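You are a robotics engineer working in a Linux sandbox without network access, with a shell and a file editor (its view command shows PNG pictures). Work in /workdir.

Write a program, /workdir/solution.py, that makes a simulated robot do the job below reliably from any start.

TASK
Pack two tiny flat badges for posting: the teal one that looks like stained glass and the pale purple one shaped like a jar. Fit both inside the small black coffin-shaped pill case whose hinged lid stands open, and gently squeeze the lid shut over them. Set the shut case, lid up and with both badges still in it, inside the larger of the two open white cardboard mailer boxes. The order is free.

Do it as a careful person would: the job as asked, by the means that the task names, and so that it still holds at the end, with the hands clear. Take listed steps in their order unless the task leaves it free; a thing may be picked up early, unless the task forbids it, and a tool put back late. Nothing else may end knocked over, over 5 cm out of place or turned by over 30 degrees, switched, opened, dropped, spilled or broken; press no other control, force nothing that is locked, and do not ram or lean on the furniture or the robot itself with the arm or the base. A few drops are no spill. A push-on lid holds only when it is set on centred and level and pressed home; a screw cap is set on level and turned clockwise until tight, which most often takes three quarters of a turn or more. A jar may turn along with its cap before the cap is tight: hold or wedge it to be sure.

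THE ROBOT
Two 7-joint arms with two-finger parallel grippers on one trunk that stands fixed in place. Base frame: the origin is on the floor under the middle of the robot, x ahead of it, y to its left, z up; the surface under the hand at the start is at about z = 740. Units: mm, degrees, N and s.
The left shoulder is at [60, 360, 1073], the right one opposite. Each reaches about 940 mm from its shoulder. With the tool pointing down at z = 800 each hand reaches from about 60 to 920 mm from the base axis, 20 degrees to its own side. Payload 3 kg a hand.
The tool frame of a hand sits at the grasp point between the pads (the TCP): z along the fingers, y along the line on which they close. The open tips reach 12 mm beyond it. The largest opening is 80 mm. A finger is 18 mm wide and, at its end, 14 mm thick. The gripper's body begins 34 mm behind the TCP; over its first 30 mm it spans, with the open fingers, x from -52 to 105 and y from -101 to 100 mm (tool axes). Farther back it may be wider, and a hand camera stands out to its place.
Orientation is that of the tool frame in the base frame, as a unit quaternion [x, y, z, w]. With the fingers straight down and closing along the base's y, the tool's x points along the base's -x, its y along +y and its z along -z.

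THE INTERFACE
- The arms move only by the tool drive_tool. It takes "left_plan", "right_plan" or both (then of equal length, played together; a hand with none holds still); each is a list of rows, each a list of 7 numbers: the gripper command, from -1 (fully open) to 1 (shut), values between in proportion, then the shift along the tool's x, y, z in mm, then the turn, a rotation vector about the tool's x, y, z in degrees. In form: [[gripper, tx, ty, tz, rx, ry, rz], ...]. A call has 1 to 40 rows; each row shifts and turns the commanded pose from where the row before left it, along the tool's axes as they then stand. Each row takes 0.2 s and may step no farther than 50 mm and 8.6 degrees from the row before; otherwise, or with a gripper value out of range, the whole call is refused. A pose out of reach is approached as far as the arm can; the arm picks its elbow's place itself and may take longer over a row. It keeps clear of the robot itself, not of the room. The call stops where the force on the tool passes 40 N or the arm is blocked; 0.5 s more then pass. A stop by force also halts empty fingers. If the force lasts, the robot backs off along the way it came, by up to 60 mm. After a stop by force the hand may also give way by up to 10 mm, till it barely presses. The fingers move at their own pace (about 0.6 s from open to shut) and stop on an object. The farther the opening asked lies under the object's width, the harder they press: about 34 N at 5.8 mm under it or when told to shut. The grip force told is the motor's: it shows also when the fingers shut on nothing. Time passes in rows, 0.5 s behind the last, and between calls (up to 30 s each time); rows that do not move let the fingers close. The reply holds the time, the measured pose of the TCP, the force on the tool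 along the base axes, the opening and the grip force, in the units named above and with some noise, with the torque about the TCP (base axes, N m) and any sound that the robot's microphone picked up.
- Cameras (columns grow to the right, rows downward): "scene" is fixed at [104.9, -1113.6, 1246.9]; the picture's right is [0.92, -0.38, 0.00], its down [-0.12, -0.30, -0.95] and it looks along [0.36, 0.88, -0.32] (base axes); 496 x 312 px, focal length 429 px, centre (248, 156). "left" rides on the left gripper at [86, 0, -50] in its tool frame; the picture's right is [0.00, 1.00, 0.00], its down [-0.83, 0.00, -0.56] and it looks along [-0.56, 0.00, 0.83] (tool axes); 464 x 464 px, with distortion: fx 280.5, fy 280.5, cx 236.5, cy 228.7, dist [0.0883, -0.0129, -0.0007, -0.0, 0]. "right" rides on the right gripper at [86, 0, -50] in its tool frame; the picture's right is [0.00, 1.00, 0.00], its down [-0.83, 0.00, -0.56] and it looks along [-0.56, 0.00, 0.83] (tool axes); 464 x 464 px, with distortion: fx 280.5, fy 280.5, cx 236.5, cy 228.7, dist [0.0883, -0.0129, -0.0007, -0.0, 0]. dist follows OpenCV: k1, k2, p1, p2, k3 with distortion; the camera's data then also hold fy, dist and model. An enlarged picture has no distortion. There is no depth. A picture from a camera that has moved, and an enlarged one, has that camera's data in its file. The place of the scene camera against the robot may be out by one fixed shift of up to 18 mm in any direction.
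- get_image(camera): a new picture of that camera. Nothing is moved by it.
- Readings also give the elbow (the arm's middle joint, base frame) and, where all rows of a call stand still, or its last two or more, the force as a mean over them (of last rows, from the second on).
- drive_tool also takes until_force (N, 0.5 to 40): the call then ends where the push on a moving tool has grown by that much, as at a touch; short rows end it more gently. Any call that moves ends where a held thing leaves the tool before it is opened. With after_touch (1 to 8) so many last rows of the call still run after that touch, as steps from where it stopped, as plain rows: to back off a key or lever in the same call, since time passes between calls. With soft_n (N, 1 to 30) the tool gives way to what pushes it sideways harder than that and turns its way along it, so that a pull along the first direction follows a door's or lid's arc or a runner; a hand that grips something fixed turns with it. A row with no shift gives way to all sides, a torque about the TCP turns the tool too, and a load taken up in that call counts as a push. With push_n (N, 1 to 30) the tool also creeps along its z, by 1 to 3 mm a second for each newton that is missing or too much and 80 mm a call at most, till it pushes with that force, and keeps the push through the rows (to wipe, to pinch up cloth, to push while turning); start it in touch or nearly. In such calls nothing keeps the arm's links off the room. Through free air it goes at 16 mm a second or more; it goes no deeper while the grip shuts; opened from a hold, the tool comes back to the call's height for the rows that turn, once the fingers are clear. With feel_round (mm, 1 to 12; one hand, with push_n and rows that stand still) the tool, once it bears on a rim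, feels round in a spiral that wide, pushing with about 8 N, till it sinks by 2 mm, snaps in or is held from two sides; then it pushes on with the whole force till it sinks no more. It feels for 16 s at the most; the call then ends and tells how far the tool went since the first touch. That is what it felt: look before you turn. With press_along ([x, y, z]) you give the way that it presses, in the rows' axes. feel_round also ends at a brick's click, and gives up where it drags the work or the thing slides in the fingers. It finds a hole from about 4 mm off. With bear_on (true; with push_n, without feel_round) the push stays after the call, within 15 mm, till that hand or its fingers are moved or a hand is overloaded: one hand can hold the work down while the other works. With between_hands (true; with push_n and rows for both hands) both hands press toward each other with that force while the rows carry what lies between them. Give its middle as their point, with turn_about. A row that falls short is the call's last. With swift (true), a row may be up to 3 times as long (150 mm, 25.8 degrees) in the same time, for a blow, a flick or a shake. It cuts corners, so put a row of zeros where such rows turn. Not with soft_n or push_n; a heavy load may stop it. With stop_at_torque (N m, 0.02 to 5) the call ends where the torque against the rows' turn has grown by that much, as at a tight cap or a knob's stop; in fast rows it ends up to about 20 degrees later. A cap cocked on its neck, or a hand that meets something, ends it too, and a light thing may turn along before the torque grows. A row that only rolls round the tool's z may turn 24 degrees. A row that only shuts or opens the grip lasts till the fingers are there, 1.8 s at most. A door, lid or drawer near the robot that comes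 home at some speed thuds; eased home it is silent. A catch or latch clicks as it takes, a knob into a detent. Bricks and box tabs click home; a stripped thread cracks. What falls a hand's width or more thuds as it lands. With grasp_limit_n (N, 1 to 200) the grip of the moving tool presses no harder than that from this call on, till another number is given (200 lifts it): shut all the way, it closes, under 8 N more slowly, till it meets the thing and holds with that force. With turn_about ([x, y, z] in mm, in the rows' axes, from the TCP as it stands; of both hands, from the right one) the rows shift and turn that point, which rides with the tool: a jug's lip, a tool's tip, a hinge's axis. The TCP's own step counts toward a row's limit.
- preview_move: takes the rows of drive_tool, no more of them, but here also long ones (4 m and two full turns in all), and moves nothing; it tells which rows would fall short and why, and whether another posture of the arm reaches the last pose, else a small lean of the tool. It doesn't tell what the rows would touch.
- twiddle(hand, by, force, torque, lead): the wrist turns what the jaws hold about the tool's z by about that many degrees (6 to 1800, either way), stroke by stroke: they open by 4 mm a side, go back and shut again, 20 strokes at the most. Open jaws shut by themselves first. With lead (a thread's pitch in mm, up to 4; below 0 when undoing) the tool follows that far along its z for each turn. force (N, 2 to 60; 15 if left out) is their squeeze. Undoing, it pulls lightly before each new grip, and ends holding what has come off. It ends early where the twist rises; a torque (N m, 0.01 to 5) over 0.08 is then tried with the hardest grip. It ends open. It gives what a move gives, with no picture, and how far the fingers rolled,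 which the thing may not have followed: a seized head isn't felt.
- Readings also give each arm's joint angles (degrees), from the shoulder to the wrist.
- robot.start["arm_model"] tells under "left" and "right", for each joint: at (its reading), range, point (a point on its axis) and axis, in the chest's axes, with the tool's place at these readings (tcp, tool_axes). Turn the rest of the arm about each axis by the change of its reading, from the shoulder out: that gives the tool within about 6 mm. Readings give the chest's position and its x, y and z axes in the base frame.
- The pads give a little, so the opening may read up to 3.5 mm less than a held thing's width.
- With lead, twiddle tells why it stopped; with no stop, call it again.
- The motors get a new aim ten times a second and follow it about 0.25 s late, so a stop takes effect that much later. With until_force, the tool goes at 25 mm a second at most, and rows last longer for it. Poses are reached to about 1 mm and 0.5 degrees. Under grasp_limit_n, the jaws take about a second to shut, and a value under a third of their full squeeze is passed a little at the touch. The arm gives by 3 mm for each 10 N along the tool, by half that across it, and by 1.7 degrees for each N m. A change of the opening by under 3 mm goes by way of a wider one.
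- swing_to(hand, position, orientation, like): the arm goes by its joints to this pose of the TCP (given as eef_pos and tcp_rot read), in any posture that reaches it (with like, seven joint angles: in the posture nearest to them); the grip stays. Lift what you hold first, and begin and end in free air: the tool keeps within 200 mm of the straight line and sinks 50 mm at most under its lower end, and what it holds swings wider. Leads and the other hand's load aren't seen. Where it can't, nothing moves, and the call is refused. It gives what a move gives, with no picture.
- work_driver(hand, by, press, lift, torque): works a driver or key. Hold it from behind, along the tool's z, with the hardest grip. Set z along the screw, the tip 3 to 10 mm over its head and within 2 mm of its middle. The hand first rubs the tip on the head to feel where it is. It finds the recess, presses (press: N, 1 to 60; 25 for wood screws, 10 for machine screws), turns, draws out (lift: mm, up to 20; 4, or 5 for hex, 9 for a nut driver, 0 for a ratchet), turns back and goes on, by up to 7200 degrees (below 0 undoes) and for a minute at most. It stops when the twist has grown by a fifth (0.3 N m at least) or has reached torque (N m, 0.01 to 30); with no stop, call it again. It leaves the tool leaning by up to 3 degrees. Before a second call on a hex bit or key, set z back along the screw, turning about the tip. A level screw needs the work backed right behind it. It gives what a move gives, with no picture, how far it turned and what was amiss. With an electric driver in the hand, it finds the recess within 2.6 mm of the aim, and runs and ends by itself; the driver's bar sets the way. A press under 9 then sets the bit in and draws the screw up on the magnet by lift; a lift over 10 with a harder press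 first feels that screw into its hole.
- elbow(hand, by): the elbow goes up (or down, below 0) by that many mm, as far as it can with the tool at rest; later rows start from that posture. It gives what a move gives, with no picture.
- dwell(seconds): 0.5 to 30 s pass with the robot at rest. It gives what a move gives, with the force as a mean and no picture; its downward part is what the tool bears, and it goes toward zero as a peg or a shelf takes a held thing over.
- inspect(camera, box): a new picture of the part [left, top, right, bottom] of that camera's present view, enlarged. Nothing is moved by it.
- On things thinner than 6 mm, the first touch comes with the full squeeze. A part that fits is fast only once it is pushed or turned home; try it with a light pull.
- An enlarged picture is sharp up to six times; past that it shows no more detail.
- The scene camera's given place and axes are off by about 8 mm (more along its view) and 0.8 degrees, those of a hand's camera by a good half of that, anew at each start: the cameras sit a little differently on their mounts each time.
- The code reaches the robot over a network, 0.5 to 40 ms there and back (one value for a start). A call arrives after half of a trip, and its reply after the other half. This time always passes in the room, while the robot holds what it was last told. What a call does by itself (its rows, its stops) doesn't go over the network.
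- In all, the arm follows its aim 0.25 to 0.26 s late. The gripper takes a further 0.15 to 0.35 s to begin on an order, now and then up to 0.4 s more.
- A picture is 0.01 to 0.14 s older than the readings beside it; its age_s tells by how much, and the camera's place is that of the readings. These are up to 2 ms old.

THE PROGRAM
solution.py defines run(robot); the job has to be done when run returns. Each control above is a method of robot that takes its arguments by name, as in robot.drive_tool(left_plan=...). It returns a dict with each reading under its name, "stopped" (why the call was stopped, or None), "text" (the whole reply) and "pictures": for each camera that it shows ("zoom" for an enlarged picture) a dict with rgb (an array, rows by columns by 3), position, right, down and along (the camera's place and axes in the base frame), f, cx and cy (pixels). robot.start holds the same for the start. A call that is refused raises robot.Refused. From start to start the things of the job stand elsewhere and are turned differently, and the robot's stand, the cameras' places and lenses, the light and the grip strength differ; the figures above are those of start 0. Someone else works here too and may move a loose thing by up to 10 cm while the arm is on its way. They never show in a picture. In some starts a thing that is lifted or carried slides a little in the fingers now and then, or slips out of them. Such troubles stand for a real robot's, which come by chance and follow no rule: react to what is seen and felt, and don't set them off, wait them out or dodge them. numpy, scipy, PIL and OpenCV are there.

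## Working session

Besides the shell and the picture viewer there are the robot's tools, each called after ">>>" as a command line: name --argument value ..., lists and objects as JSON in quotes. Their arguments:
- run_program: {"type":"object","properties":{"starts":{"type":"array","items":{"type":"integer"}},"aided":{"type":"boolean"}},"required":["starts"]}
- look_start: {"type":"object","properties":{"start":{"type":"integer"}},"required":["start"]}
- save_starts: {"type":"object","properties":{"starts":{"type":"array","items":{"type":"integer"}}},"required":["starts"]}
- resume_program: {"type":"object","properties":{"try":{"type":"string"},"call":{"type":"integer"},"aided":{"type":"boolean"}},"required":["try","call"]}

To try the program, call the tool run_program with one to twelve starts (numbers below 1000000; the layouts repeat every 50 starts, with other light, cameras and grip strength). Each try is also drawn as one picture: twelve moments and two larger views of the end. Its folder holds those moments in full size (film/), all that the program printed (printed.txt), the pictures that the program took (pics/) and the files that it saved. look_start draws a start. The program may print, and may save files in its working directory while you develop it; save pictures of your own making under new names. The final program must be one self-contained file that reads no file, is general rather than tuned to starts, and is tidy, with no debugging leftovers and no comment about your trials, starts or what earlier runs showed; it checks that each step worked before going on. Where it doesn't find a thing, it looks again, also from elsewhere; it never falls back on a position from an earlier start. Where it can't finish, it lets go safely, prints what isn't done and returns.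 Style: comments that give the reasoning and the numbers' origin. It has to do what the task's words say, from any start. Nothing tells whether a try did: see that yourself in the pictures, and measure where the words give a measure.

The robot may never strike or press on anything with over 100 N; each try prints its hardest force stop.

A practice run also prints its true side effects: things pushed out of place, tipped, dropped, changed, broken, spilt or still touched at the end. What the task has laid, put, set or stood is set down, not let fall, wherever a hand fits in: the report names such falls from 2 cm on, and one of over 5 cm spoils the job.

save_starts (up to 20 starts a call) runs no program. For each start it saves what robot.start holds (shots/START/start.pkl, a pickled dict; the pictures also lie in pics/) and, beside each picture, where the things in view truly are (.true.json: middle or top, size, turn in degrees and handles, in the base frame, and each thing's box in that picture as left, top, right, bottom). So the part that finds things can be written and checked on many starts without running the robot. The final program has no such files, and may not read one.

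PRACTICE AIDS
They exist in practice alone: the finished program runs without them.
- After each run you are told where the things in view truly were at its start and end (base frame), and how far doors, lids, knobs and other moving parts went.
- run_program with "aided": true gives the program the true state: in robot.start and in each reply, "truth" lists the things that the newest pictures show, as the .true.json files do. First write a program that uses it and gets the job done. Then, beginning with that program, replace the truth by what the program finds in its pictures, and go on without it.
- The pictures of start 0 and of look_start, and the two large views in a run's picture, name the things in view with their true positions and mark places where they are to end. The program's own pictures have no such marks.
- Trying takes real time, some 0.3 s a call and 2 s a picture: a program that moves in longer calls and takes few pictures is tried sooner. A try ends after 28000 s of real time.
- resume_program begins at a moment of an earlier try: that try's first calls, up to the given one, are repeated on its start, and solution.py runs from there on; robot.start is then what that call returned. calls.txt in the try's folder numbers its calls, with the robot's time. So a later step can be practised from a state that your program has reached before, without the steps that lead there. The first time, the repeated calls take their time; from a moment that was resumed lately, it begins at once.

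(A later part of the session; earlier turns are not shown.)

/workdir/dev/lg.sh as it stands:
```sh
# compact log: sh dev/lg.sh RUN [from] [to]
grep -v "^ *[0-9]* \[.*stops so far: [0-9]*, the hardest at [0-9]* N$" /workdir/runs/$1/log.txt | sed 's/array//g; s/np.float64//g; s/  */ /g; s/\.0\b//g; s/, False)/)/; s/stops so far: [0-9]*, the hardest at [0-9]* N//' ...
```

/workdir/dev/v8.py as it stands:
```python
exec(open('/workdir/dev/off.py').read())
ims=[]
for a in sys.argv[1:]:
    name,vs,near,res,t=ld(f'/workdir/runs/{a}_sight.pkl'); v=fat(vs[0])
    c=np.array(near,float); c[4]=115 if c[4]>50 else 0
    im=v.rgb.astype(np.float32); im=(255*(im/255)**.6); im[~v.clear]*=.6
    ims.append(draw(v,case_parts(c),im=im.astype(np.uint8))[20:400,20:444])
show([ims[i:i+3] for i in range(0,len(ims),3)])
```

>>> run_program --starts '[13,5,8,9,16,21,33,38]' --aided true

```text
start 13: the program ran to its end; ended at 288 s after 170 calls; force stops 0; side effects: none; picture: runs/014_start13/film.png
truly, at the start (base frame, mm): stained glass badge middle [553.0, -365.0, 741.0], turned 38.0 degrees; hinged pill case middle [746.0, 106.0, 748.0], turned -13.0 degrees; skull jar badge middle [485.0, -127.0, 741.0], turned -107.0 degrees; pill case lid middle [715.0, 112.0, 772.0], turned to 115.0 degrees (shut 0.0, open 115.0); large white mailer box top [800.0, -161.0, 762.0], turned -132.0 degrees; right dust flap of the large white mailer box middle [737.0, -227.0, 844.0], turned to 125.0 degrees (shut 0.0, open 200.0); lid of the large white mailer box middle [722.0, -90.0, 817.0], turned to 192.4 degrees (shut 0.0, open 205.0); heart box lid middle [470.0, 81.0, 786.0], turned -90.0 degrees; tuck of the large white mailer box middle [678.0, -50.0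, 806.0], turned to 86.0 degrees (shut 0.0, open 90.0); bookmark middle [535.0, 223.0, 745.0], turned -90.0 degrees; spider pen middle [506.0, 252.0, 747.0], turned -95.0 degrees; key ring middle [498.0, 190.0, 742.0], turned to -0.1 degrees (shut -80.0, open 80.0); pen button middle [579.0, 247.0, 746.0], slid to -0.0 (shut 0.0, open 5.0); feather page marker middle [501.0, 237.0, 743.0], turned -90.0 degrees; feather page marker middle [502.0, 234.0, 742.0], turned -90.0 degrees; feather page marker middle [504.0, 229.0, 741.0], turned -90.0 degrees
truly, at the end (base frame, mm): hinged pill case middle [811.0, -157.0, 770.0], turned -26.0 degrees; pill case lid middle [810.0, -155.0, 781.0], turned to -0.0 degrees (shut 0.0, open 115.0); coffin box lid middle [509.0, 398.0, 782.0], turned -90.0 degrees; printed zip pouch middle [505.0, 556.0, 756.0], its own corners [[448.0, 641.0, 753.0], [420.0, 480.0, 754.0], [598.0, 451.0, 759.0], [607.0, 683.0, 757.0]], 97% lying open; coffin box middle [509.0, 398.0, 759.0], turned -90.0 degrees; cat keychain middle [501.0, -548.0, 742.0], turned -90.0 degrees; ghost earrings on card middle [485.0, 343.0, 747.0], turned -90.0 degrees; key ring middle [554.0, -556.0, 742.0], turned to 0.0 degrees (shut -80.0, open 80.0); postage stamp badge middle [600.0, -450.0, 741.0], turned -90.0 degrees; sticky note pack middle [510.0, 296.0, 744.0], turned -90.0 degrees; rag doll charm middle [592.0, 353.0, 747.0], turned -90.0 degrees; skeleton sock middle [517.0, 669.0, 747.0], its own corners [[449.0, 697.0, 741.0], [394.0, 567.0, 738.0], [679.0, 652.0, 747.0], [691.0, 720.0, 742.0]], 100% lying open; potion bottle ornament middle [647.0, 428.0, 748.0], turned -90.0 degrees; potion bottle ornament middle [653.0, 444.0, 744.0], turned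 -90.0 degrees; skeleton leg middle [638.0, 361.0, 754.0], turned to -15.0 degrees (shut -45.0, open 45.0); zombie charm middle [587.0, 314.0, 741.0], turned -90.0 degrees
truly, parts that move: pill case lid turns from 0 (shut) to 115 (open) degrees: 115 at the start, 0 to 115 on the way, -0 at the end; right dust flap of the large white mailer box turns from 0 (shut) to 200 (open) degrees: 125 at the start, 125 to 125 on the way, 125 at the end; lid of the large white mailer box turns from 0 (shut) to 205 (open) degrees: 192.4 at the start, 192.4 to 192.9 on the way, 192.9 at the end; tuck of the large white mailer box turns from 0 (shut) to 90 (open) degrees: 86 at the start, 86 to 86 on the way, 86 at the end; key ring turns from -80 (shut) to 80 (open) degrees: -0.1 at the start, -0.1 to 0 on the way, 0 at the end; pen button slides from 0 (shut) to 5 (open) mm: -0 at the start, -0 to -0 on the way, -0 at the end; skeleton leg turns from -45 (shut) to 45 (open) degrees: -15 at the start, -15 to 9.3 on the way, -15 at the end; left dust flap of the large white mailer box turns from 0 (shut) to 200 (open) degrees: 96 at the start, 96 to 96 on the way, 96 at the end
Setback: the pill case is no longer under the hand.
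Done.

start 5: the program ran to its end; ended at 1594 s after 1021 calls; force stops 0; side effects: none; picture: runs/014_start5/film.png
truly, at the start (base frame, mm): stained glass badge middle [324.0, -185.0, 741.0], turned -104.0 degrees; hinged pill case middle [517.0, 89.0, 748.0], turned -41.0 degrees; skull jar badge middle [398.0, -30.0, 741.0], turned -137.0 degrees; pill case lid middle [493.0, 109.0, 772.0], turned to 115.0 degrees (shut 0.0, open 115.0); large white mailer box top [700.0, -161.0, 762.0], turned -132.0 degrees; plush bat middle [677.0, 236.0, 793.0]; right dust flap of the large white mailer box middle [637.0, -227.0, 844.0], turned to 125.0 degrees (shut 0.0, open 200.0); string doll middle [608.0, 235.0, 752.0], turned -90.0 degrees; sealed tube of pins middle [586.0, 267.0, 756.0], turned -65.0 degrees; skeleton arm middle [600.0, 325.0, 753.0], turned to 0.8 degrees (shut -45.0, open 45.0); melting skull figurine middle [743.0, 86.0, 800.0], turned -90.0 degrees; rose skull figurine middle [776.0, 347.0, 792.0], turned -90.0 degrees; jointed skeleton toy middle [601.0, 375.0, 774.0], turned -90.0 degrees; wrapped planner middle [617.0, 327.0, 746.0], turned -90.0 degrees; skeleton leg middle [542.0, 336.0, 753.0], turned to 9.3 degrees (shut -45.0, open 45.0); ghost vase middle [833.0, 126.0, 810.0], turned -91.0 degrees
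truly, at the end (base frame, mm): stained glass badge middle [516.0, 103.0, 744.0], turned 133.0 degrees; hinged pill case middle [515.0, 99.0, 748.0], turned -26.0 degrees; skull jar badge middle [521.0, 105.0, 747.0], turned -56.0 degrees; pill case lid middle [487.0, 112.0, 772.0], turned to 115.0 degrees (shut 0.0, open 115.0); coffin box lid middle [409.0, 398.0, 782.0], turned -90.0 degrees; printed zip pouch middle [405.0, 556.0, 756.0], its own corners [[348.0, 641.0, 753.0], [320.0, 480.0, 754.0], [498.0, 451.0, 759.0], [507.0, 683.0, 757.0]], 97% lying open; coffin box middle [409.0, 398.0, 759.0], turned -90.0 degrees; cat keychain middle [401.0, -548.0, 742.0], turned -90.0 degrees; key ring middle [454.0, -556.0, 742.0], turned to 0.0 degrees (shut -80.0, open 80.0); postage stamp badge middle [500.0, -450.0, 741.0], turned -90.0 degrees; potion bottle ornament middle [547.0, 428.0, 748.0], turned -90.0 degrees; ghost earrings on card middle [385.0, 343.0, 747.0], turned -90.0 degrees; potion bottle ornament middle [553.0, 444.0, 744.0], turned -90.0 degrees; rag doll charm middle [492.0, 353.0, 747.0], turned -90.0 degrees; skeleton leg middle [538.0, 361.0, 754.0], turned to -15.0 degrees (shut -45.0, open 45.0); potion bottle ornament middle [585.0, 432.0, 746.0], turned -90.0 degrees
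truly, parts that move: pill case lid turns from 0 (shut) to 115 (open) degrees: 115 at the start, 115 to 115 on the way, 115 at the end; right dust flap of the large white mailer box turns from 0 (shut) to 200 (open) degrees: 125 at the start, 125 to 125 on the way, 125 at the end; skeleton arm turns from -45 (shut) to 45 (open) degrees: 0.8 at the start, 0.8 to 0.8 on the way, 0.8 at the end; skeleton leg turns from -45 (shut) to 45 (open) degrees: 9.3 at the start, -15 to 9.3 on the way, -15 at the end; key ring turns from -80 (shut) to 80 (open) degrees: 0 at the start, -0.1 to 0 on the way, 0 at the end; pen button slides from 0 (shut) to 5 (open) mm: -0 at the start, -0 to -0 on the way, -0 at the end; tuck of the large white mailer box turns from 0 (shut) to 90 (open) degrees: 86 at the start, 86 to 86 on the way, 86 at the end; lid of the large white mailer box turns from 0 (shut) to 205 (open) degrees: 192.4 at the start, 192.4 to 192.6 on the way, 192.6 at the end
Setback: the jar badge is not where it was.
Setback: the jar badge slipped out of the fingers.
Setback: the fingers shut to 0.0 mm, which is not the jar badge.
Setback: the fingers shut to 0.0 mm, which is not the jar badge.
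Setback: the fingers shut to 0.0 mm, which is not the jar badge.
Setback: the fingers shut to 0.0 mm, which is not the jar badge.
Setback: the fingers shut to 0.0 mm, which is not the jar badge.
Setback: the fingers shut to 0.1 mm, which is not the jar badge.
Setback: the fingers shut to 0.2 mm, which is not the jar badge.
Setback: the fingers shut to 0.0 mm, which is not the jar badge.
Setback: the fingers shut to 0.0 mm, which is not the jar badge.
Setback: the fingers shut to 0.1 mm, which is not the jar badge.
Setback: the fingers shut to 0.0 mm, which is not the jar badge.
Setback: the fingers shut to 0.0 mm, which is not the jar badge.
Setback: the fingers shut to 0.1 mm, which is not the jar badge.
Setback: the fingers shut to 0.0 mm, which is not the jar badge.
Not done: the jar badge is not in the case; the lid is not shut; the case is not in the mailer.

start 8: the program ran to its end; ended at 1317 s after 785 calls; force stops 0; side effects: none; picture: runs/014_start8/film.png
truly, at the start (base frame, mm): stained glass badge middle [489.0, -360.0, 741.0], turned 33.0 degrees; hinged pill case middle [653.0, 181.0, 748.0], turned 39.0 degrees; pill case lid middle [629.0, 161.0, 772.0], turned to 115.0 degrees (shut 0.0, open 115.0); large white mailer box top [800.0, -111.0, 762.0], turned -132.0 degrees; right dust flap of the large white mailer box middle [737.0, -177.0, 844.0], turned to 125.0 degrees (shut 0.0, open 200.0); plush bat middle [777.0, 286.0, 793.0]; sealed tube of pins middle [686.0, 317.0, 756.0], turned -65.0 degrees; pen button middle [579.0, 297.0, 746.0], slid to -0.0 (shut 0.0, open 5.0); lid of the large white mailer box middle [722.0, -40.0, 817.0], turned to 192.4 degrees (shut 0.0, open 205.0); string doll middle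 [708.0, 285.0, 752.0], turned -90.0 degrees; bookmark middle [535.0, 273.0, 745.0], turned -90.0 degrees; skull charm middle [571.0, 334.0, 743.0], turned -90.0 degrees; skeleton leg middle [642.0, 386.0, 753.0], turned to 9.3 degrees (shut -45.0, open 45.0); skeleton arm middle [700.0, 375.0, 753.0], turned to 0.8 degrees (shut -45.0, open 45.0); zombie charm middle [587.0, 364.0, 741.0], turned -90.0 degrees; spider pen middle [506.0, 302.0, 747.0], turned -95.0 degrees
truly, at the end (base frame, mm): stained glass badge middle [489.0, -360.0, 741.0], turned 33.0 degrees; hinged pill case middle [649.0, 186.0, 748.0], turned 3.0 degrees; pill case lid middle [618.0, 183.0, 772.0], turned to 115.0 degrees (shut 0.0, open 115.0); coffin box lid middle [509.0, 448.0, 782.0], turned -90.0 degrees; coffin box middle [509.0, 448.0, 759.0], turned -90.0 degrees; cat keychain middle [501.0, -498.0, 742.0], turned -90.0 degrees; ghost earrings on card middle [485.0, 393.0, 747.0], turned -90.0 degrees; printed zip pouch middle [505.0, 606.0, 756.0], its own corners [[448.0, 691.0, 753.0], [420.0, 530.0, 754.0], [598.0, 501.0, 759.0], [607.0, 733.0, 757.0]], 97% lying open; key ring middle [554.0, -506.0, 742.0], turned to 0.0 degrees (shut -80.0, open 80.0); sticky note pack middle [510.0, 346.0, 744.0], turned -90.0 degrees; rag doll charm middle [592.0, 403.0, 747.0], turned -90.0 degrees; spider pen middle [506.0, 302.0, 747.0], turned -95.0 degrees; postage stamp badge middle [600.0, -400.0, 741.0], turned -90.0 degrees; feather page marker middle [501.0, 287.0, 743.0], turned -90.0 degrees; zombie charm middle [587.0, 364.0, 741.0], turned -90.0 degrees; feather page marker middle [502.0, 284.0, 742.0], turned -90.0 degrees
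truly, parts that move: pill case lid turns from 0 (shut) to 115 (open) degrees: 115 at the start, 115 to 115 on the way, 115 at the end; right dust flap of the large white mailer box turns from 0 (shut) to 200 (open) degrees: 125 at the start, 125 to 125 on the way, 125 at the end; pen button slides from 0 (shut) to 5 (open) mm: -0 at the start, -0 to -0 on the way, -0 at the end; lid of the large white mailer box turns from 0 (shut) to 205 (open) degrees: 192.4 at the start, 192.4 to 192.4 on the way, 192.4 at the end; skeleton leg turns from -45 (shut) to 45 (open) degrees: 9.3 at the start, -15 to 9.3 on the way, -15 at the end; skeleton arm turns from -45 (shut) to 45 (open) degrees: 0.8 at the start, 0.8 to 0.8 on the way, 0.8 at the end; skeleton leg turns from -45 (shut) to 45 (open) degrees: 9.3 at the start, 9.3 to 9.3 on the way, 9.3 at the end; skeleton leg turns from -45 (shut) to 45 (open) degrees: -15 at the start, -15 to -15 on the way, -15 at the end
Setback: the pill case is no longer under the hand.
Setback: the pill case is not where it was.
Setback: the pill case is not where it was.
Not done: the teal badge is not in the case; the jar badge is not in the case; the lid is not shut; the case is not in the mailer.

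start 9: the program ran to its end; ended at 78 s after 52 calls; force stops 0; side effects: none; picture: runs/014_start9/film.png
truly, at the start (base frame, mm): hinged pill case middle [570.0, 124.0, 748.0], turned -90.0 degrees; skull jar badge middle [516.0, 102.0, 741.0], turned 90.0 degrees; pill case lid middle [570.0, 155.0, 772.0], turned to 115.0 degrees (shut 0.0, open 115.0); large white mailer box top [750.0, -111.0, 762.0], turned -132.0 degrees; right dust flap of the large white mailer box middle [687.0, -177.0, 844.0], turned to 125.0 degrees (shut 0.0, open 200.0); tuck of the brown mailer box middle [845.0, -284.0, 884.0], turned to 78.0 degrees (shut 0.0, open 90.0); small coffin box lid middle [685.0, -339.0, 772.0], turned -90.0 degrees; lid of the large white mailer box middle [672.0, -40.0, 817.0], turned to 192.4 degrees (shut 0.0, open 205.0); right dust flap of the brown mailer box middle [778.0, -346.0, 810.0], turned to 96.0 degrees (shut 0.0, open 200.0); large white mailer box middle [750.0, -111.0, 794.0], turned -132.0 degrees; lid of the brown mailer box middle [845.0, -294.0, 834.0], turned to 104.0 degrees (shut 0.0, open 205.0); small coffin box middle [685.0, -339.0, 755.0], turned -90.0 degrees; left dust flap of the large white mailer box middle [804.0, -49.0, 848.0], turned to 96.0 degrees (shut 0.0, open 200.0); tuck of the large white mailer box middle [628.0, 0.0, 806.0], turned to 86.0 degrees (shut 0.0, open 90.0); gridded measuring board middle [714.0, -85.0, 752.0], turned -85.0 degrees; postage stamp badge middle [550.0, -400.0, 741.0], turned -90.0 degrees
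truly, at the end (base frame, mm): stained glass badge middle [403.0, -189.0, 741.0], turned 176.0 degrees; hinged pill case middle [570.0, 124.0, 748.0], turned -90.0 degrees; skull jar badge middle [516.0, 102.0, 741.0], turned 90.0 degrees; pill case lid middle [570.0, 155.0, 772.0], turned to 115.0 degrees (shut 0.0, open 115.0); coffin box lid middle [459.0, 448.0, 782.0], turned -90.0 degrees; coffin box middle [459.0, 448.0, 759.0], turned -90.0 degrees; cat keychain middle [451.0, -498.0, 742.0], turned -90.0 degrees; ghost earrings on card middle [435.0, 393.0, 747.0], turned -90.0 degrees; key ring middle [504.0, -506.0, 742.0], turned to 0.0 degrees (shut -80.0, open 80.0); printed zip pouch middle [455.0, 606.0, 756.0], its own corners [[398.0, 691.0, 753.0], [370.0, 530.0, 754.0], [548.0, 501.0, 759.0], [557.0, 733.0, 757.0]], 97% lying open; sticky note pack middle [460.0, 346.0, 744.0], turned -90.0 degrees; rag doll charm middle [542.0, 403.0, 747.0], turned -90.0 degrees; skeleton leg middle [588.0, 411.0, 754.0], turned to -15.0 degrees (shut -45.0, open 45.0); postage stamp badge middle [550.0, -400.0, 741.0], turned -90.0 degrees; potion bottle ornament middle [597.0, 478.0, 748.0], turned -90.0 degrees; zombie charm middle [537.0, 364.0, 741.0], turned -90.0 degrees
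truly, parts that move: pill case lid turns from 0 (shut) to 115 (open) degrees: 115 at the start, 115 to 115 on the way, 115 at the end; right dust flap of the large white mailer box turns from 0 (shut) to 200 (open) degrees: 125 at the start, 125 to 125 on the way, 125 at the end; tuck of the brown mailer box turns from 0 (shut) to 90 (open) degrees: 78 at the start, 78 to 78 on the way, 78 at the end; lid of the large white mailer box turns from 0 (shut) to 205 (open) degrees: 192.4 at the start, 192.4 to 192.4 on the way, 192.4 at the end; right dust flap of the brown mailer box turns from 0 (shut) to 200 (open) degrees: 96 at the start, 96 to 96 on the way, 96 at the end; lid of the brown mailer box turns from 0 (shut) to 205 (open) degrees: 104 at the start, 104 to 104 on the way, 104 at the end; left dust flap of the large white mailer box turns from 0 (shut) to 200 (open) degrees: 96 at the start, 96 to 96 on the way, 96 at the end; tuck of the large white mailer box turns from 0 (shut) to 90 (open) degrees: 86 at the start, 86 to 86 on the way, 86 at the end
Setback: there is no free way to slide the case along.
Setback: there is no free way to slide the case along.
Setback: there is no free way to slide the case along.
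Setback: there is no free way to slide the case along.
Setback: there is no free way to slide the case along.
Setback: there is no free way to slide the case along.
Setback: there is no free way to slide the case along.
Setback: there is no free way to slide the case along.
Setback: there is no free way to slide the case along.
Setback: there is no free way to slide the case along.
Setback: there is no free way to slide the case along.
Setback: there is no free way to slide the case along.
Setback: there is no free way to slide the case along.
Setback: there is no free way to slide the case along.
Setback: there is no free way to slide the case along.
Setback: there is no free way to slide the case along.
Not done: the teal badge is not in the case; the jar badge is not in the case; the lid is not shut; the case is not in the mailer.

start 16: the program ran to its end; ended at 361 s after 231 calls; force stops 0; side effects: none; picture: runs/014_start16/film.png
truly, at the start (base frame, mm): stained glass badge middle [447.0, -323.0, 741.0], turned 121.0 degrees; hinged pill case middle [556.0, 71.0, 748.0], turned 93.0 degrees; pill case lid middle [558.0, 40.0, 772.0], turned to 115.0 degrees (shut 0.0, open 115.0); large white mailer box top [750.0, -161.0, 762.0], turned -132.0 degrees; plush bat middle [727.0, 236.0, 793.0]; right dust flap of the large white mailer box middle [687.0, -227.0, 844.0], turned to 125.0 degrees (shut 0.0, open 200.0); sealed tube of pins middle [636.0, 267.0, 756.0], turned -65.0 degrees; string doll middle [658.0, 235.0, 752.0], turned -90.0 degrees; melting skull figurine middle [793.0, 86.0, 800.0], turned -90.0 degrees; skeleton arm middle [650.0, 325.0, 753.0], turned to 0.8 degrees (shut -45.0, open 45.0); jointed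 skeleton toy middle [651.0, 375.0, 774.0], turned -90.0 degrees; wrapped planner middle [667.0, 327.0, 746.0], turned -90.0 degrees; skeleton leg middle [592.0, 336.0, 753.0], turned to 9.3 degrees (shut -45.0, open 45.0); skeleton leg middle [588.0, 361.0, 754.0], turned to -15.0 degrees (shut -45.0, open 45.0); skull charm middle [521.0, 284.0, 743.0], turned -90.0 degrees; bookmark middle [485.0, 223.0, 745.0], turned -90.0 degrees
truly, at the end (base frame, mm): hinged pill case middle [752.0, -173.0, 770.0], turned -27.0 degrees; pill case lid middle [751.0, -171.0, 781.0], turned to -0.0 degrees (shut 0.0, open 115.0); coffin box lid middle [459.0, 398.0, 782.0], turned -90.0 degrees; printed zip pouch middle [455.0, 556.0, 756.0], its own corners [[398.0, 641.0, 753.0], [370.0, 480.0, 754.0], [548.0, 451.0, 759.0], [557.0, 683.0, 757.0]], 97% lying open; coffin box middle [459.0, 398.0, 759.0], turned -90.0 degrees; cat keychain middle [451.0, -548.0, 742.0], turned -90.0 degrees; key ring middle [504.0, -556.0, 742.0], turned to 0.0 degrees (shut -80.0, open 80.0); ghost earrings on card middle [435.0, 343.0, 747.0], turned -90.0 degrees; postage stamp badge middle [550.0, -450.0, 741.0], turned -90.0 degrees; potion bottle ornament middle [597.0, 428.0, 748.0], turned -90.0 degrees; sticky note pack middle [460.0, 296.0, 744.0], turned -90.0 degrees; skeleton sock middle [467.0, 669.0, 747.0], its own corners [[399.0, 697.0, 741.0], [344.0, 567.0, 738.0], [629.0, 652.0, 747.0], [641.0, 720.0, 742.0]], 100% lying open; skeleton hand on backing card middle [613.0, 564.0, 743.0], turned -90.0 degrees; zombie charm middle [537.0, 314.0, 741.0], turned -90.0 degrees; skull charm middle [521.0, 284.0, 743.0], turned -90.0 degrees; power key of the postal scale middle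 [664.0, -495.0, 759.0], slid to -0.0 (shut 0.0, open 2.0)
truly, parts that move: pill case lid turns from 0 (shut) to 115 (open) degrees: 115 at the start, 0 to 115 on the way, -0 at the end; right dust flap of the large white mailer box turns from 0 (shut) to 200 (open) degrees: 125 at the start, 125 to 125 on the way, 125 at the end; skeleton arm turns from -45 (shut) to 45 (open) degrees: 0.8 at the start, 0.8 to 0.8 on the way, 0.8 at the end; skeleton leg turns from -45 (shut) to 45 (open) degrees: 9.3 at the start, 9.3 to 9.3 on the way, 9.3 at the end; skeleton leg turns from -45 (shut) to 45 (open) degrees: -15 at the start, -15 to -15 on the way, -15 at the end; key ring turns from -80 (shut) to 80 (open) degrees: 0 at the start, -0.1 to 0 on the way, 0 at the end; skeleton leg turns from -45 (shut) to 45 (open) degrees: -15 at the start, -15 to 9.3 on the way, -15 at the end; tuck of the large white mailer box turns from 0 (shut) to 90 (open) degrees: 86 at the start, 86 to 86 on the way, 86 at the end
Setback: the pill case is not where it was.
Done.

start 21: the program ran to its end; ended at 245 s after 150 calls; force stops 0; side effects: none; picture: runs/014_start21/film.png
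truly, at the start (base frame, mm): stained glass badge middle [389.0, -111.0, 741.0], turned 75.0 degrees; hinged pill case middle [545.0, 153.0, 748.0], turned -19.0 degrees; skull jar badge middle [383.0, -67.0, 741.0], turned -168.0 degrees; pill case lid middle [515.0, 162.0, 772.0], turned to 115.0 degrees (shut 0.0, open 115.0); large white mailer box top [750.0, -111.0, 762.0], turned -132.0 degrees; right dust flap of the large white mailer box middle [687.0, -177.0, 844.0], turned to 125.0 degrees (shut 0.0, open 200.0); coffin box lid middle [459.0, 448.0, 782.0], turned -90.0 degrees; skeleton leg middle [592.0, 386.0, 753.0], turned to 9.3 degrees (shut -45.0, open 45.0); skeleton leg middle [588.0, 411.0, 754.0], turned to -15.0 degrees (shut -45.0, open 45.0); skull charm middle [521.0, 334.0, 743.0], turned -90.0 degrees; rag doll charm middle [542.0, 403.0, 747.0], turned -90.0 degrees; pen button middle [529.0, 297.0, 746.0], slid to -0.0 (shut 0.0, open 5.0); zombie charm middle [537.0, 364.0, 741.0], turned -90.0 degrees; sealed tube of pins middle [636.0, 317.0, 756.0], turned -65.0 degrees; sticky note pack middle [460.0, 346.0, 744.0], turned -90.0 degrees; spider pen middle [456.0, 302.0, 747.0], turned -95.0 degrees
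truly, at the end (base frame, mm): hinged pill case middle [756.0, -114.0, 770.0], turned -23.0 degrees; pill case lid middle [756.0, -112.0, 781.0], turned to -0.0 degrees (shut 0.0, open 115.0); coffin box lid middle [459.0, 448.0, 782.0], turned -90.0 degrees; coffin box middle [459.0, 448.0, 759.0], turned -90.0 degrees; cat keychain middle [451.0, -498.0, 742.0], turned -90.0 degrees; ghost earrings on card middle [435.0, 393.0, 747.0], turned -90.0 degrees; key ring middle [504.0, -506.0, 742.0], turned to 0.0 degrees (shut -80.0, open 80.0); printed zip pouch middle [455.0, 606.0, 756.0], its own corners [[398.0, 691.0, 753.0], [370.0, 530.0, 754.0], [548.0, 501.0, 759.0], [557.0, 733.0, 757.0]], 97% lying open; sticky note pack middle [460.0, 346.0, 744.0], turned -90.0 degrees; rag doll charm middle [542.0, 403.0, 747.0], turned -90.0 degrees; postage stamp badge middle [550.0, -400.0, 741.0], turned -90.0 degrees; potion bottle ornament middle [597.0, 478.0, 748.0], turned -90.0 degrees; zombie charm middle [537.0, 364.0, 741.0], turned -90.0 degrees; spider pen middle [456.0, 302.0, 747.0], turned -95.0 degrees; skull charm middle [521.0, 334.0, 743.0], turned -90.0 degrees; skeleton leg middle [592.0, 386.0, 753.0], turned to 9.3 degrees (shut -45.0, open 45.0)
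truly, parts that move: pill case lid turns from 0 (shut) to 115 (open) degrees: 115 at the start, 0 to 115 on the way, -0 at the end; right dust flap of the large white mailer box turns from 0 (shut) to 200 (open) degrees: 125 at the start, 125 to 125 on the way, 125 at the end; skeleton leg turns from -45 (shut) to 45 (open) degrees: 9.3 at the start, 9.3 to 9.3 on the way, 9.3 at the end; skeleton leg turns from -45 (shut) to 45 (open) degrees: -15 at the start, -15 to -15 on the way, -15 at the end; pen button slides from 0 (shut) to 5 (open) mm: -0 at the start, -0 to -0 on the way, -0 at the end; key ring turns from -80 (shut) to 80 (open) degrees: 0 at the start, -0.1 to 0 on the way, 0 at the end; skeleton leg turns from -45 (shut) to 45 (open) degrees: -15 at the start, -15 to 9.3 on the way, 9.3 at the end; key ring turns from -80 (shut) to 80 (open) degrees: -0.1 at the start, -0.1 to -0.1 on the way, -0.1 at the end
Done.

start 33: the program ran to its end; ended at 974 s after 562 calls; force stops 1, the hardest at 40 N; side effects: white mailer box flap was changed; picture: runs/014_start33/film.png
truly, at the start (base frame, mm): stained glass badge middle [536.0, -321.0, 741.0], turned 19.0 degrees; hinged pill case middle [656.0, 173.0, 748.0], turned -40.0 degrees; pill case lid middle [631.0, 192.0, 772.0], turned to 115.0 degrees (shut 0.0, open 115.0); large white mailer box top [800.0, -111.0, 762.0], turned -132.0 degrees; right dust flap of the large white mailer box middle [737.0, -177.0, 844.0], turned to 125.0 degrees (shut 0.0, open 200.0); heart box lid middle [470.0, 131.0, 786.0], turned -90.0 degrees; web heart keychain middle [442.0, 227.0, 742.0], turned -90.0 degrees; lid of the large white mailer box middle [722.0, -40.0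, 817.0], turned to 192.4 degrees (shut 0.0, open 205.0); feather page marker middle [501.0, 287.0, 743.0], turned -90.0 degrees; key ring middle [498.0, 240.0, 742.0], turned to -0.1 degrees (shut -80.0, open 80.0); feather page marker middle [502.0, 284.0, 742.0], turned -90.0 degrees; feather page marker middle [504.0, 279.0, 741.0], turned -90.0 degrees; spider pen middle [506.0, 302.0, 747.0], turned -95.0 degrees; heart box middle [470.0, 131.0, 761.0], turned -90.0 degrees; bookmark middle [535.0, 273.0, 745.0], turned -90.0 degrees; tuck of the large white mailer box middle [678.0, 0.0, 806.0], turned to 86.0 degrees (shut 0.0, open 90.0)
truly, at the end (base frame, mm): hinged pill case middle [630.0, 172.0, 748.0], turned -27.0 degrees; pill case lid middle [630.0, 174.0, 759.0], turned to -0.0 degrees (shut 0.0, open 115.0); large white mailer box top [800.0, -112.0, 762.0], turned -133.0 degrees; coffin box lid middle [509.0, 448.0, 782.0], turned -90.0 degrees; coffin box middle [509.0, 448.0, 759.0], turned -90.0 degrees; cat keychain middle [501.0, -498.0, 742.0], turned -90.0 degrees; ghost earrings on card middle [485.0, 393.0, 747.0], turned -90.0 degrees; printed zip pouch middle [505.0, 606.0, 756.0], its own corners [[448.0, 691.0, 753.0], [420.0, 530.0, 754.0], [598.0, 501.0, 759.0], [607.0, 733.0, 757.0]], 97% lying open; key ring middle [554.0, -506.0, 742.0], turned to 0.0 degrees (shut -80.0, open 80.0); sticky note pack middle [510.0, 346.0, 744.0], turned -90.0 degrees; rag doll charm middle [592.0, 403.0, 747.0], turned -90.0 degrees; spider pen middle [506.0, 302.0, 747.0], turned -95.0 degrees; postage stamp badge middle [600.0, -400.0, 741.0], turned -90.0 degrees; feather page marker middle [501.0, 287.0, 743.0], turned -90.0 degrees;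 zombie charm middle [587.0, 364.0, 741.0], turned -90.0 degrees; feather page marker middle [502.0, 284.0, 742.0], turned -90.0 degrees
truly, parts that move: pill case lid turns from 0 (shut) to 115 (open) degrees: 115 at the start, -0 to 115 on the way, -0 at the end; right dust flap of the large white mailer box turns from 0 (shut) to 200 (open) degrees: 125 at the start, 125 to 171.3 on the way, 171.3 at the end; lid of the large white mailer box turns from 0 (shut) to 205 (open) degrees: 192.4 at the start, 192.4 to 193 on the way, 193 at the end; key ring turns from -80 (shut) to 80 (open) degrees: -0.1 at the start, -0.1 to 0 on the way, 0 at the end; tuck of the large white mailer box turns from 0 (shut) to 90 (open) degrees: 86 at the start, 86 to 86 on the way, 86 at the end; key ring turns from -80 (shut) to 80 (open) degrees: -0.1 at the start, -0.1 to -0.1 on the way, -0.1 at the end; key ring turns from -80 (shut) to 80 (open) degrees: 0 at the start, 0 to 0 on the way, 0 at the end; pen button slides from 0 (shut) to 5 (open) mm: -0 at the start, -0 to -0 on the way, -0 at the end
Setback: the fingers shut to 0.0 mm, which is not the teal badge.
Setback: the fingers shut to 0.0 mm, which is not the teal badge.
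Setback: the fingers shut to 0.0 mm, which is not the teal badge.
Setback: the fingers shut to 0.0 mm, which is not the teal badge.
Setback: the fingers shut to 0.0 mm, which is not the teal badge.
Setback: the right hand met something at [ 773. -141.  844.].
Setback: the right hand met something at [ 772. -139.  843.].
Setback: the right hand met something at [ 772. -141.  842.].
Setback: the right hand met something at [ 773. -141.  844.].
Setback: the right hand met something at [ 773. -140.  843.].
Setback: the right hand met something at [ 773. -141.  844.].
Setback: the right hand met something at [ 773. -141.  842.].
Setback: the right hand met something at [ 772. -142.  843.].
Setback: the right hand met something at [ 773. -141.  842.].
Setback: the right hand met something at [ 772. -140.  844.].
Setback: the right hand met something at [ 772. -141.  843.].
Not done: the case is not in the mailer.

start 38: the program ran to its end; ended at 271 s after 166 calls; force stops 0; side effects: none; picture: runs/014_start38/film.png
truly, at the start (base frame, mm): stained glass badge middle [416.0, -120.0, 741.0], turned -115.0 degrees; hinged pill case middle [631.0, 147.0, 748.0], turned -104.0 degrees; skull jar badge middle [567.0, 88.0, 741.0], turned 170.0 degrees; pill case lid middle [638.0, 178.0, 772.0], turned to 115.0 degrees (shut 0.0, open 115.0); large white mailer box top [800.0, -161.0, 762.0], turned -132.0 degrees; coffin box lid middle [509.0, 398.0, 782.0], turned -90.0 degrees; right dust flap of the large white mailer box middle [737.0, -227.0, 844.0], turned to 125.0 degrees (shut 0.0, open 200.0); ghost earrings on card middle [485.0, 343.0, 747.0], turned -90.0 degrees; sticky note pack middle [510.0, 296.0, 744.0], turned -90.0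 degrees; coffin box middle [509.0, 398.0, 759.0], turned -90.0 degrees; spider pen middle [506.0, 252.0, 747.0], turned -95.0 degrees; lid of the large white mailer box middle [722.0, -90.0, 817.0], turned to 192.4 degrees (shut 0.0, open 205.0); feather page marker middle [501.0, 237.0, 743.0], turned -90.0 degrees; feather page marker middle [502.0, 234.0, 742.0], turned -90.0 degrees; tuck of the large white mailer box middle [678.0, -50.0, 806.0], turned to 86.0 degrees (shut 0.0, open 90.0); feather page marker middle [504.0, 229.0, 741.0], turned -90.0 degrees
truly, at the end (base frame, mm): stained glass badge middle [811.0, -150.0, 766.0], turned -134.0 degrees; hinged pill case middle [810.0, -156.0, 770.0], turned -26.0 degrees; skull jar badge middle [812.0, -151.0, 769.0], turned 134.0 degrees; pill case lid middle [810.0, -154.0, 781.0], turned to -0.0 degrees (shut 0.0, open 115.0); coffin box lid middle [509.0, 398.0, 782.0], turned -90.0 degrees; printed zip pouch middle [505.0, 556.0, 756.0], its own corners [[448.0, 641.0, 753.0], [420.0, 480.0, 754.0], [598.0, 451.0, 759.0], [607.0, 683.0, 757.0]], 97% lying open; coffin box middle [509.0, 398.0, 759.0], turned -90.0 degrees; cat keychain middle [501.0, -548.0, 742.0], turned -90.0 degrees; ghost earrings on card middle [485.0, 343.0, 747.0], turned -90.0 degrees; key ring middle [554.0, -556.0, 742.0], turned to 0.0 degrees (shut -80.0, open 80.0); postage stamp badge middle [600.0, -450.0, 741.0], turned -90.0 degrees; sticky note pack middle [510.0, 296.0, 744.0], turned -90.0 degrees; rag doll charm middle [592.0, 353.0, 747.0], turned -90.0 degrees; skeleton sock middle [517.0, 669.0, 747.0], its own corners [[449.0, 697.0, 741.0], [394.0, 567.0, 738.0], [679.0, 652.0, 747.0], [691.0, 720.0,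 742.0]], 100% lying open; potion bottle ornament middle [647.0, 428.0, 748.0], turned -90.0 degrees; potion bottle ornament middle [653.0, 444.0, 744.0], turned -90.0 degrees
truly, parts that move: pill case lid turns from 0 (shut) to 115 (open) degrees: 115 at the start, 0 to 115 on the way, -0 at the end; right dust flap of the large white mailer box turns from 0 (shut) to 200 (open) degrees: 125 at the start, 125 to 125 on the way, 125 at the end; lid of the large white mailer box turns from 0 (shut) to 205 (open) degrees: 192.4 at the start, 192.4 to 192.5 on the way, 192.5 at the end; tuck of the large white mailer box turns from 0 (shut) to 90 (open) degrees: 86 at the start, 86 to 86 on the way, 86 at the end; skeleton leg turns from -45 (shut) to 45 (open) degrees: -15 at the start, -15 to 9.3 on the way, -15 at the end; key ring turns from -80 (shut) to 80 (open) degrees: -0.1 at the start, -0.1 to 0 on the way, 0 at the end; pen button slides from 0 (shut) to 5 (open) mm: -0 at the start, -0 to -0 on the way, -0 at the end; left dust flap of the large white mailer box turns from 0 (shut) to 200 (open) degrees: 96 at the start, 96 to 96 on the way, 96 at the end
Setback: the teal badge is no longer under the hand.
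Setback: the jar badge is no longer under the hand.
Done.
```

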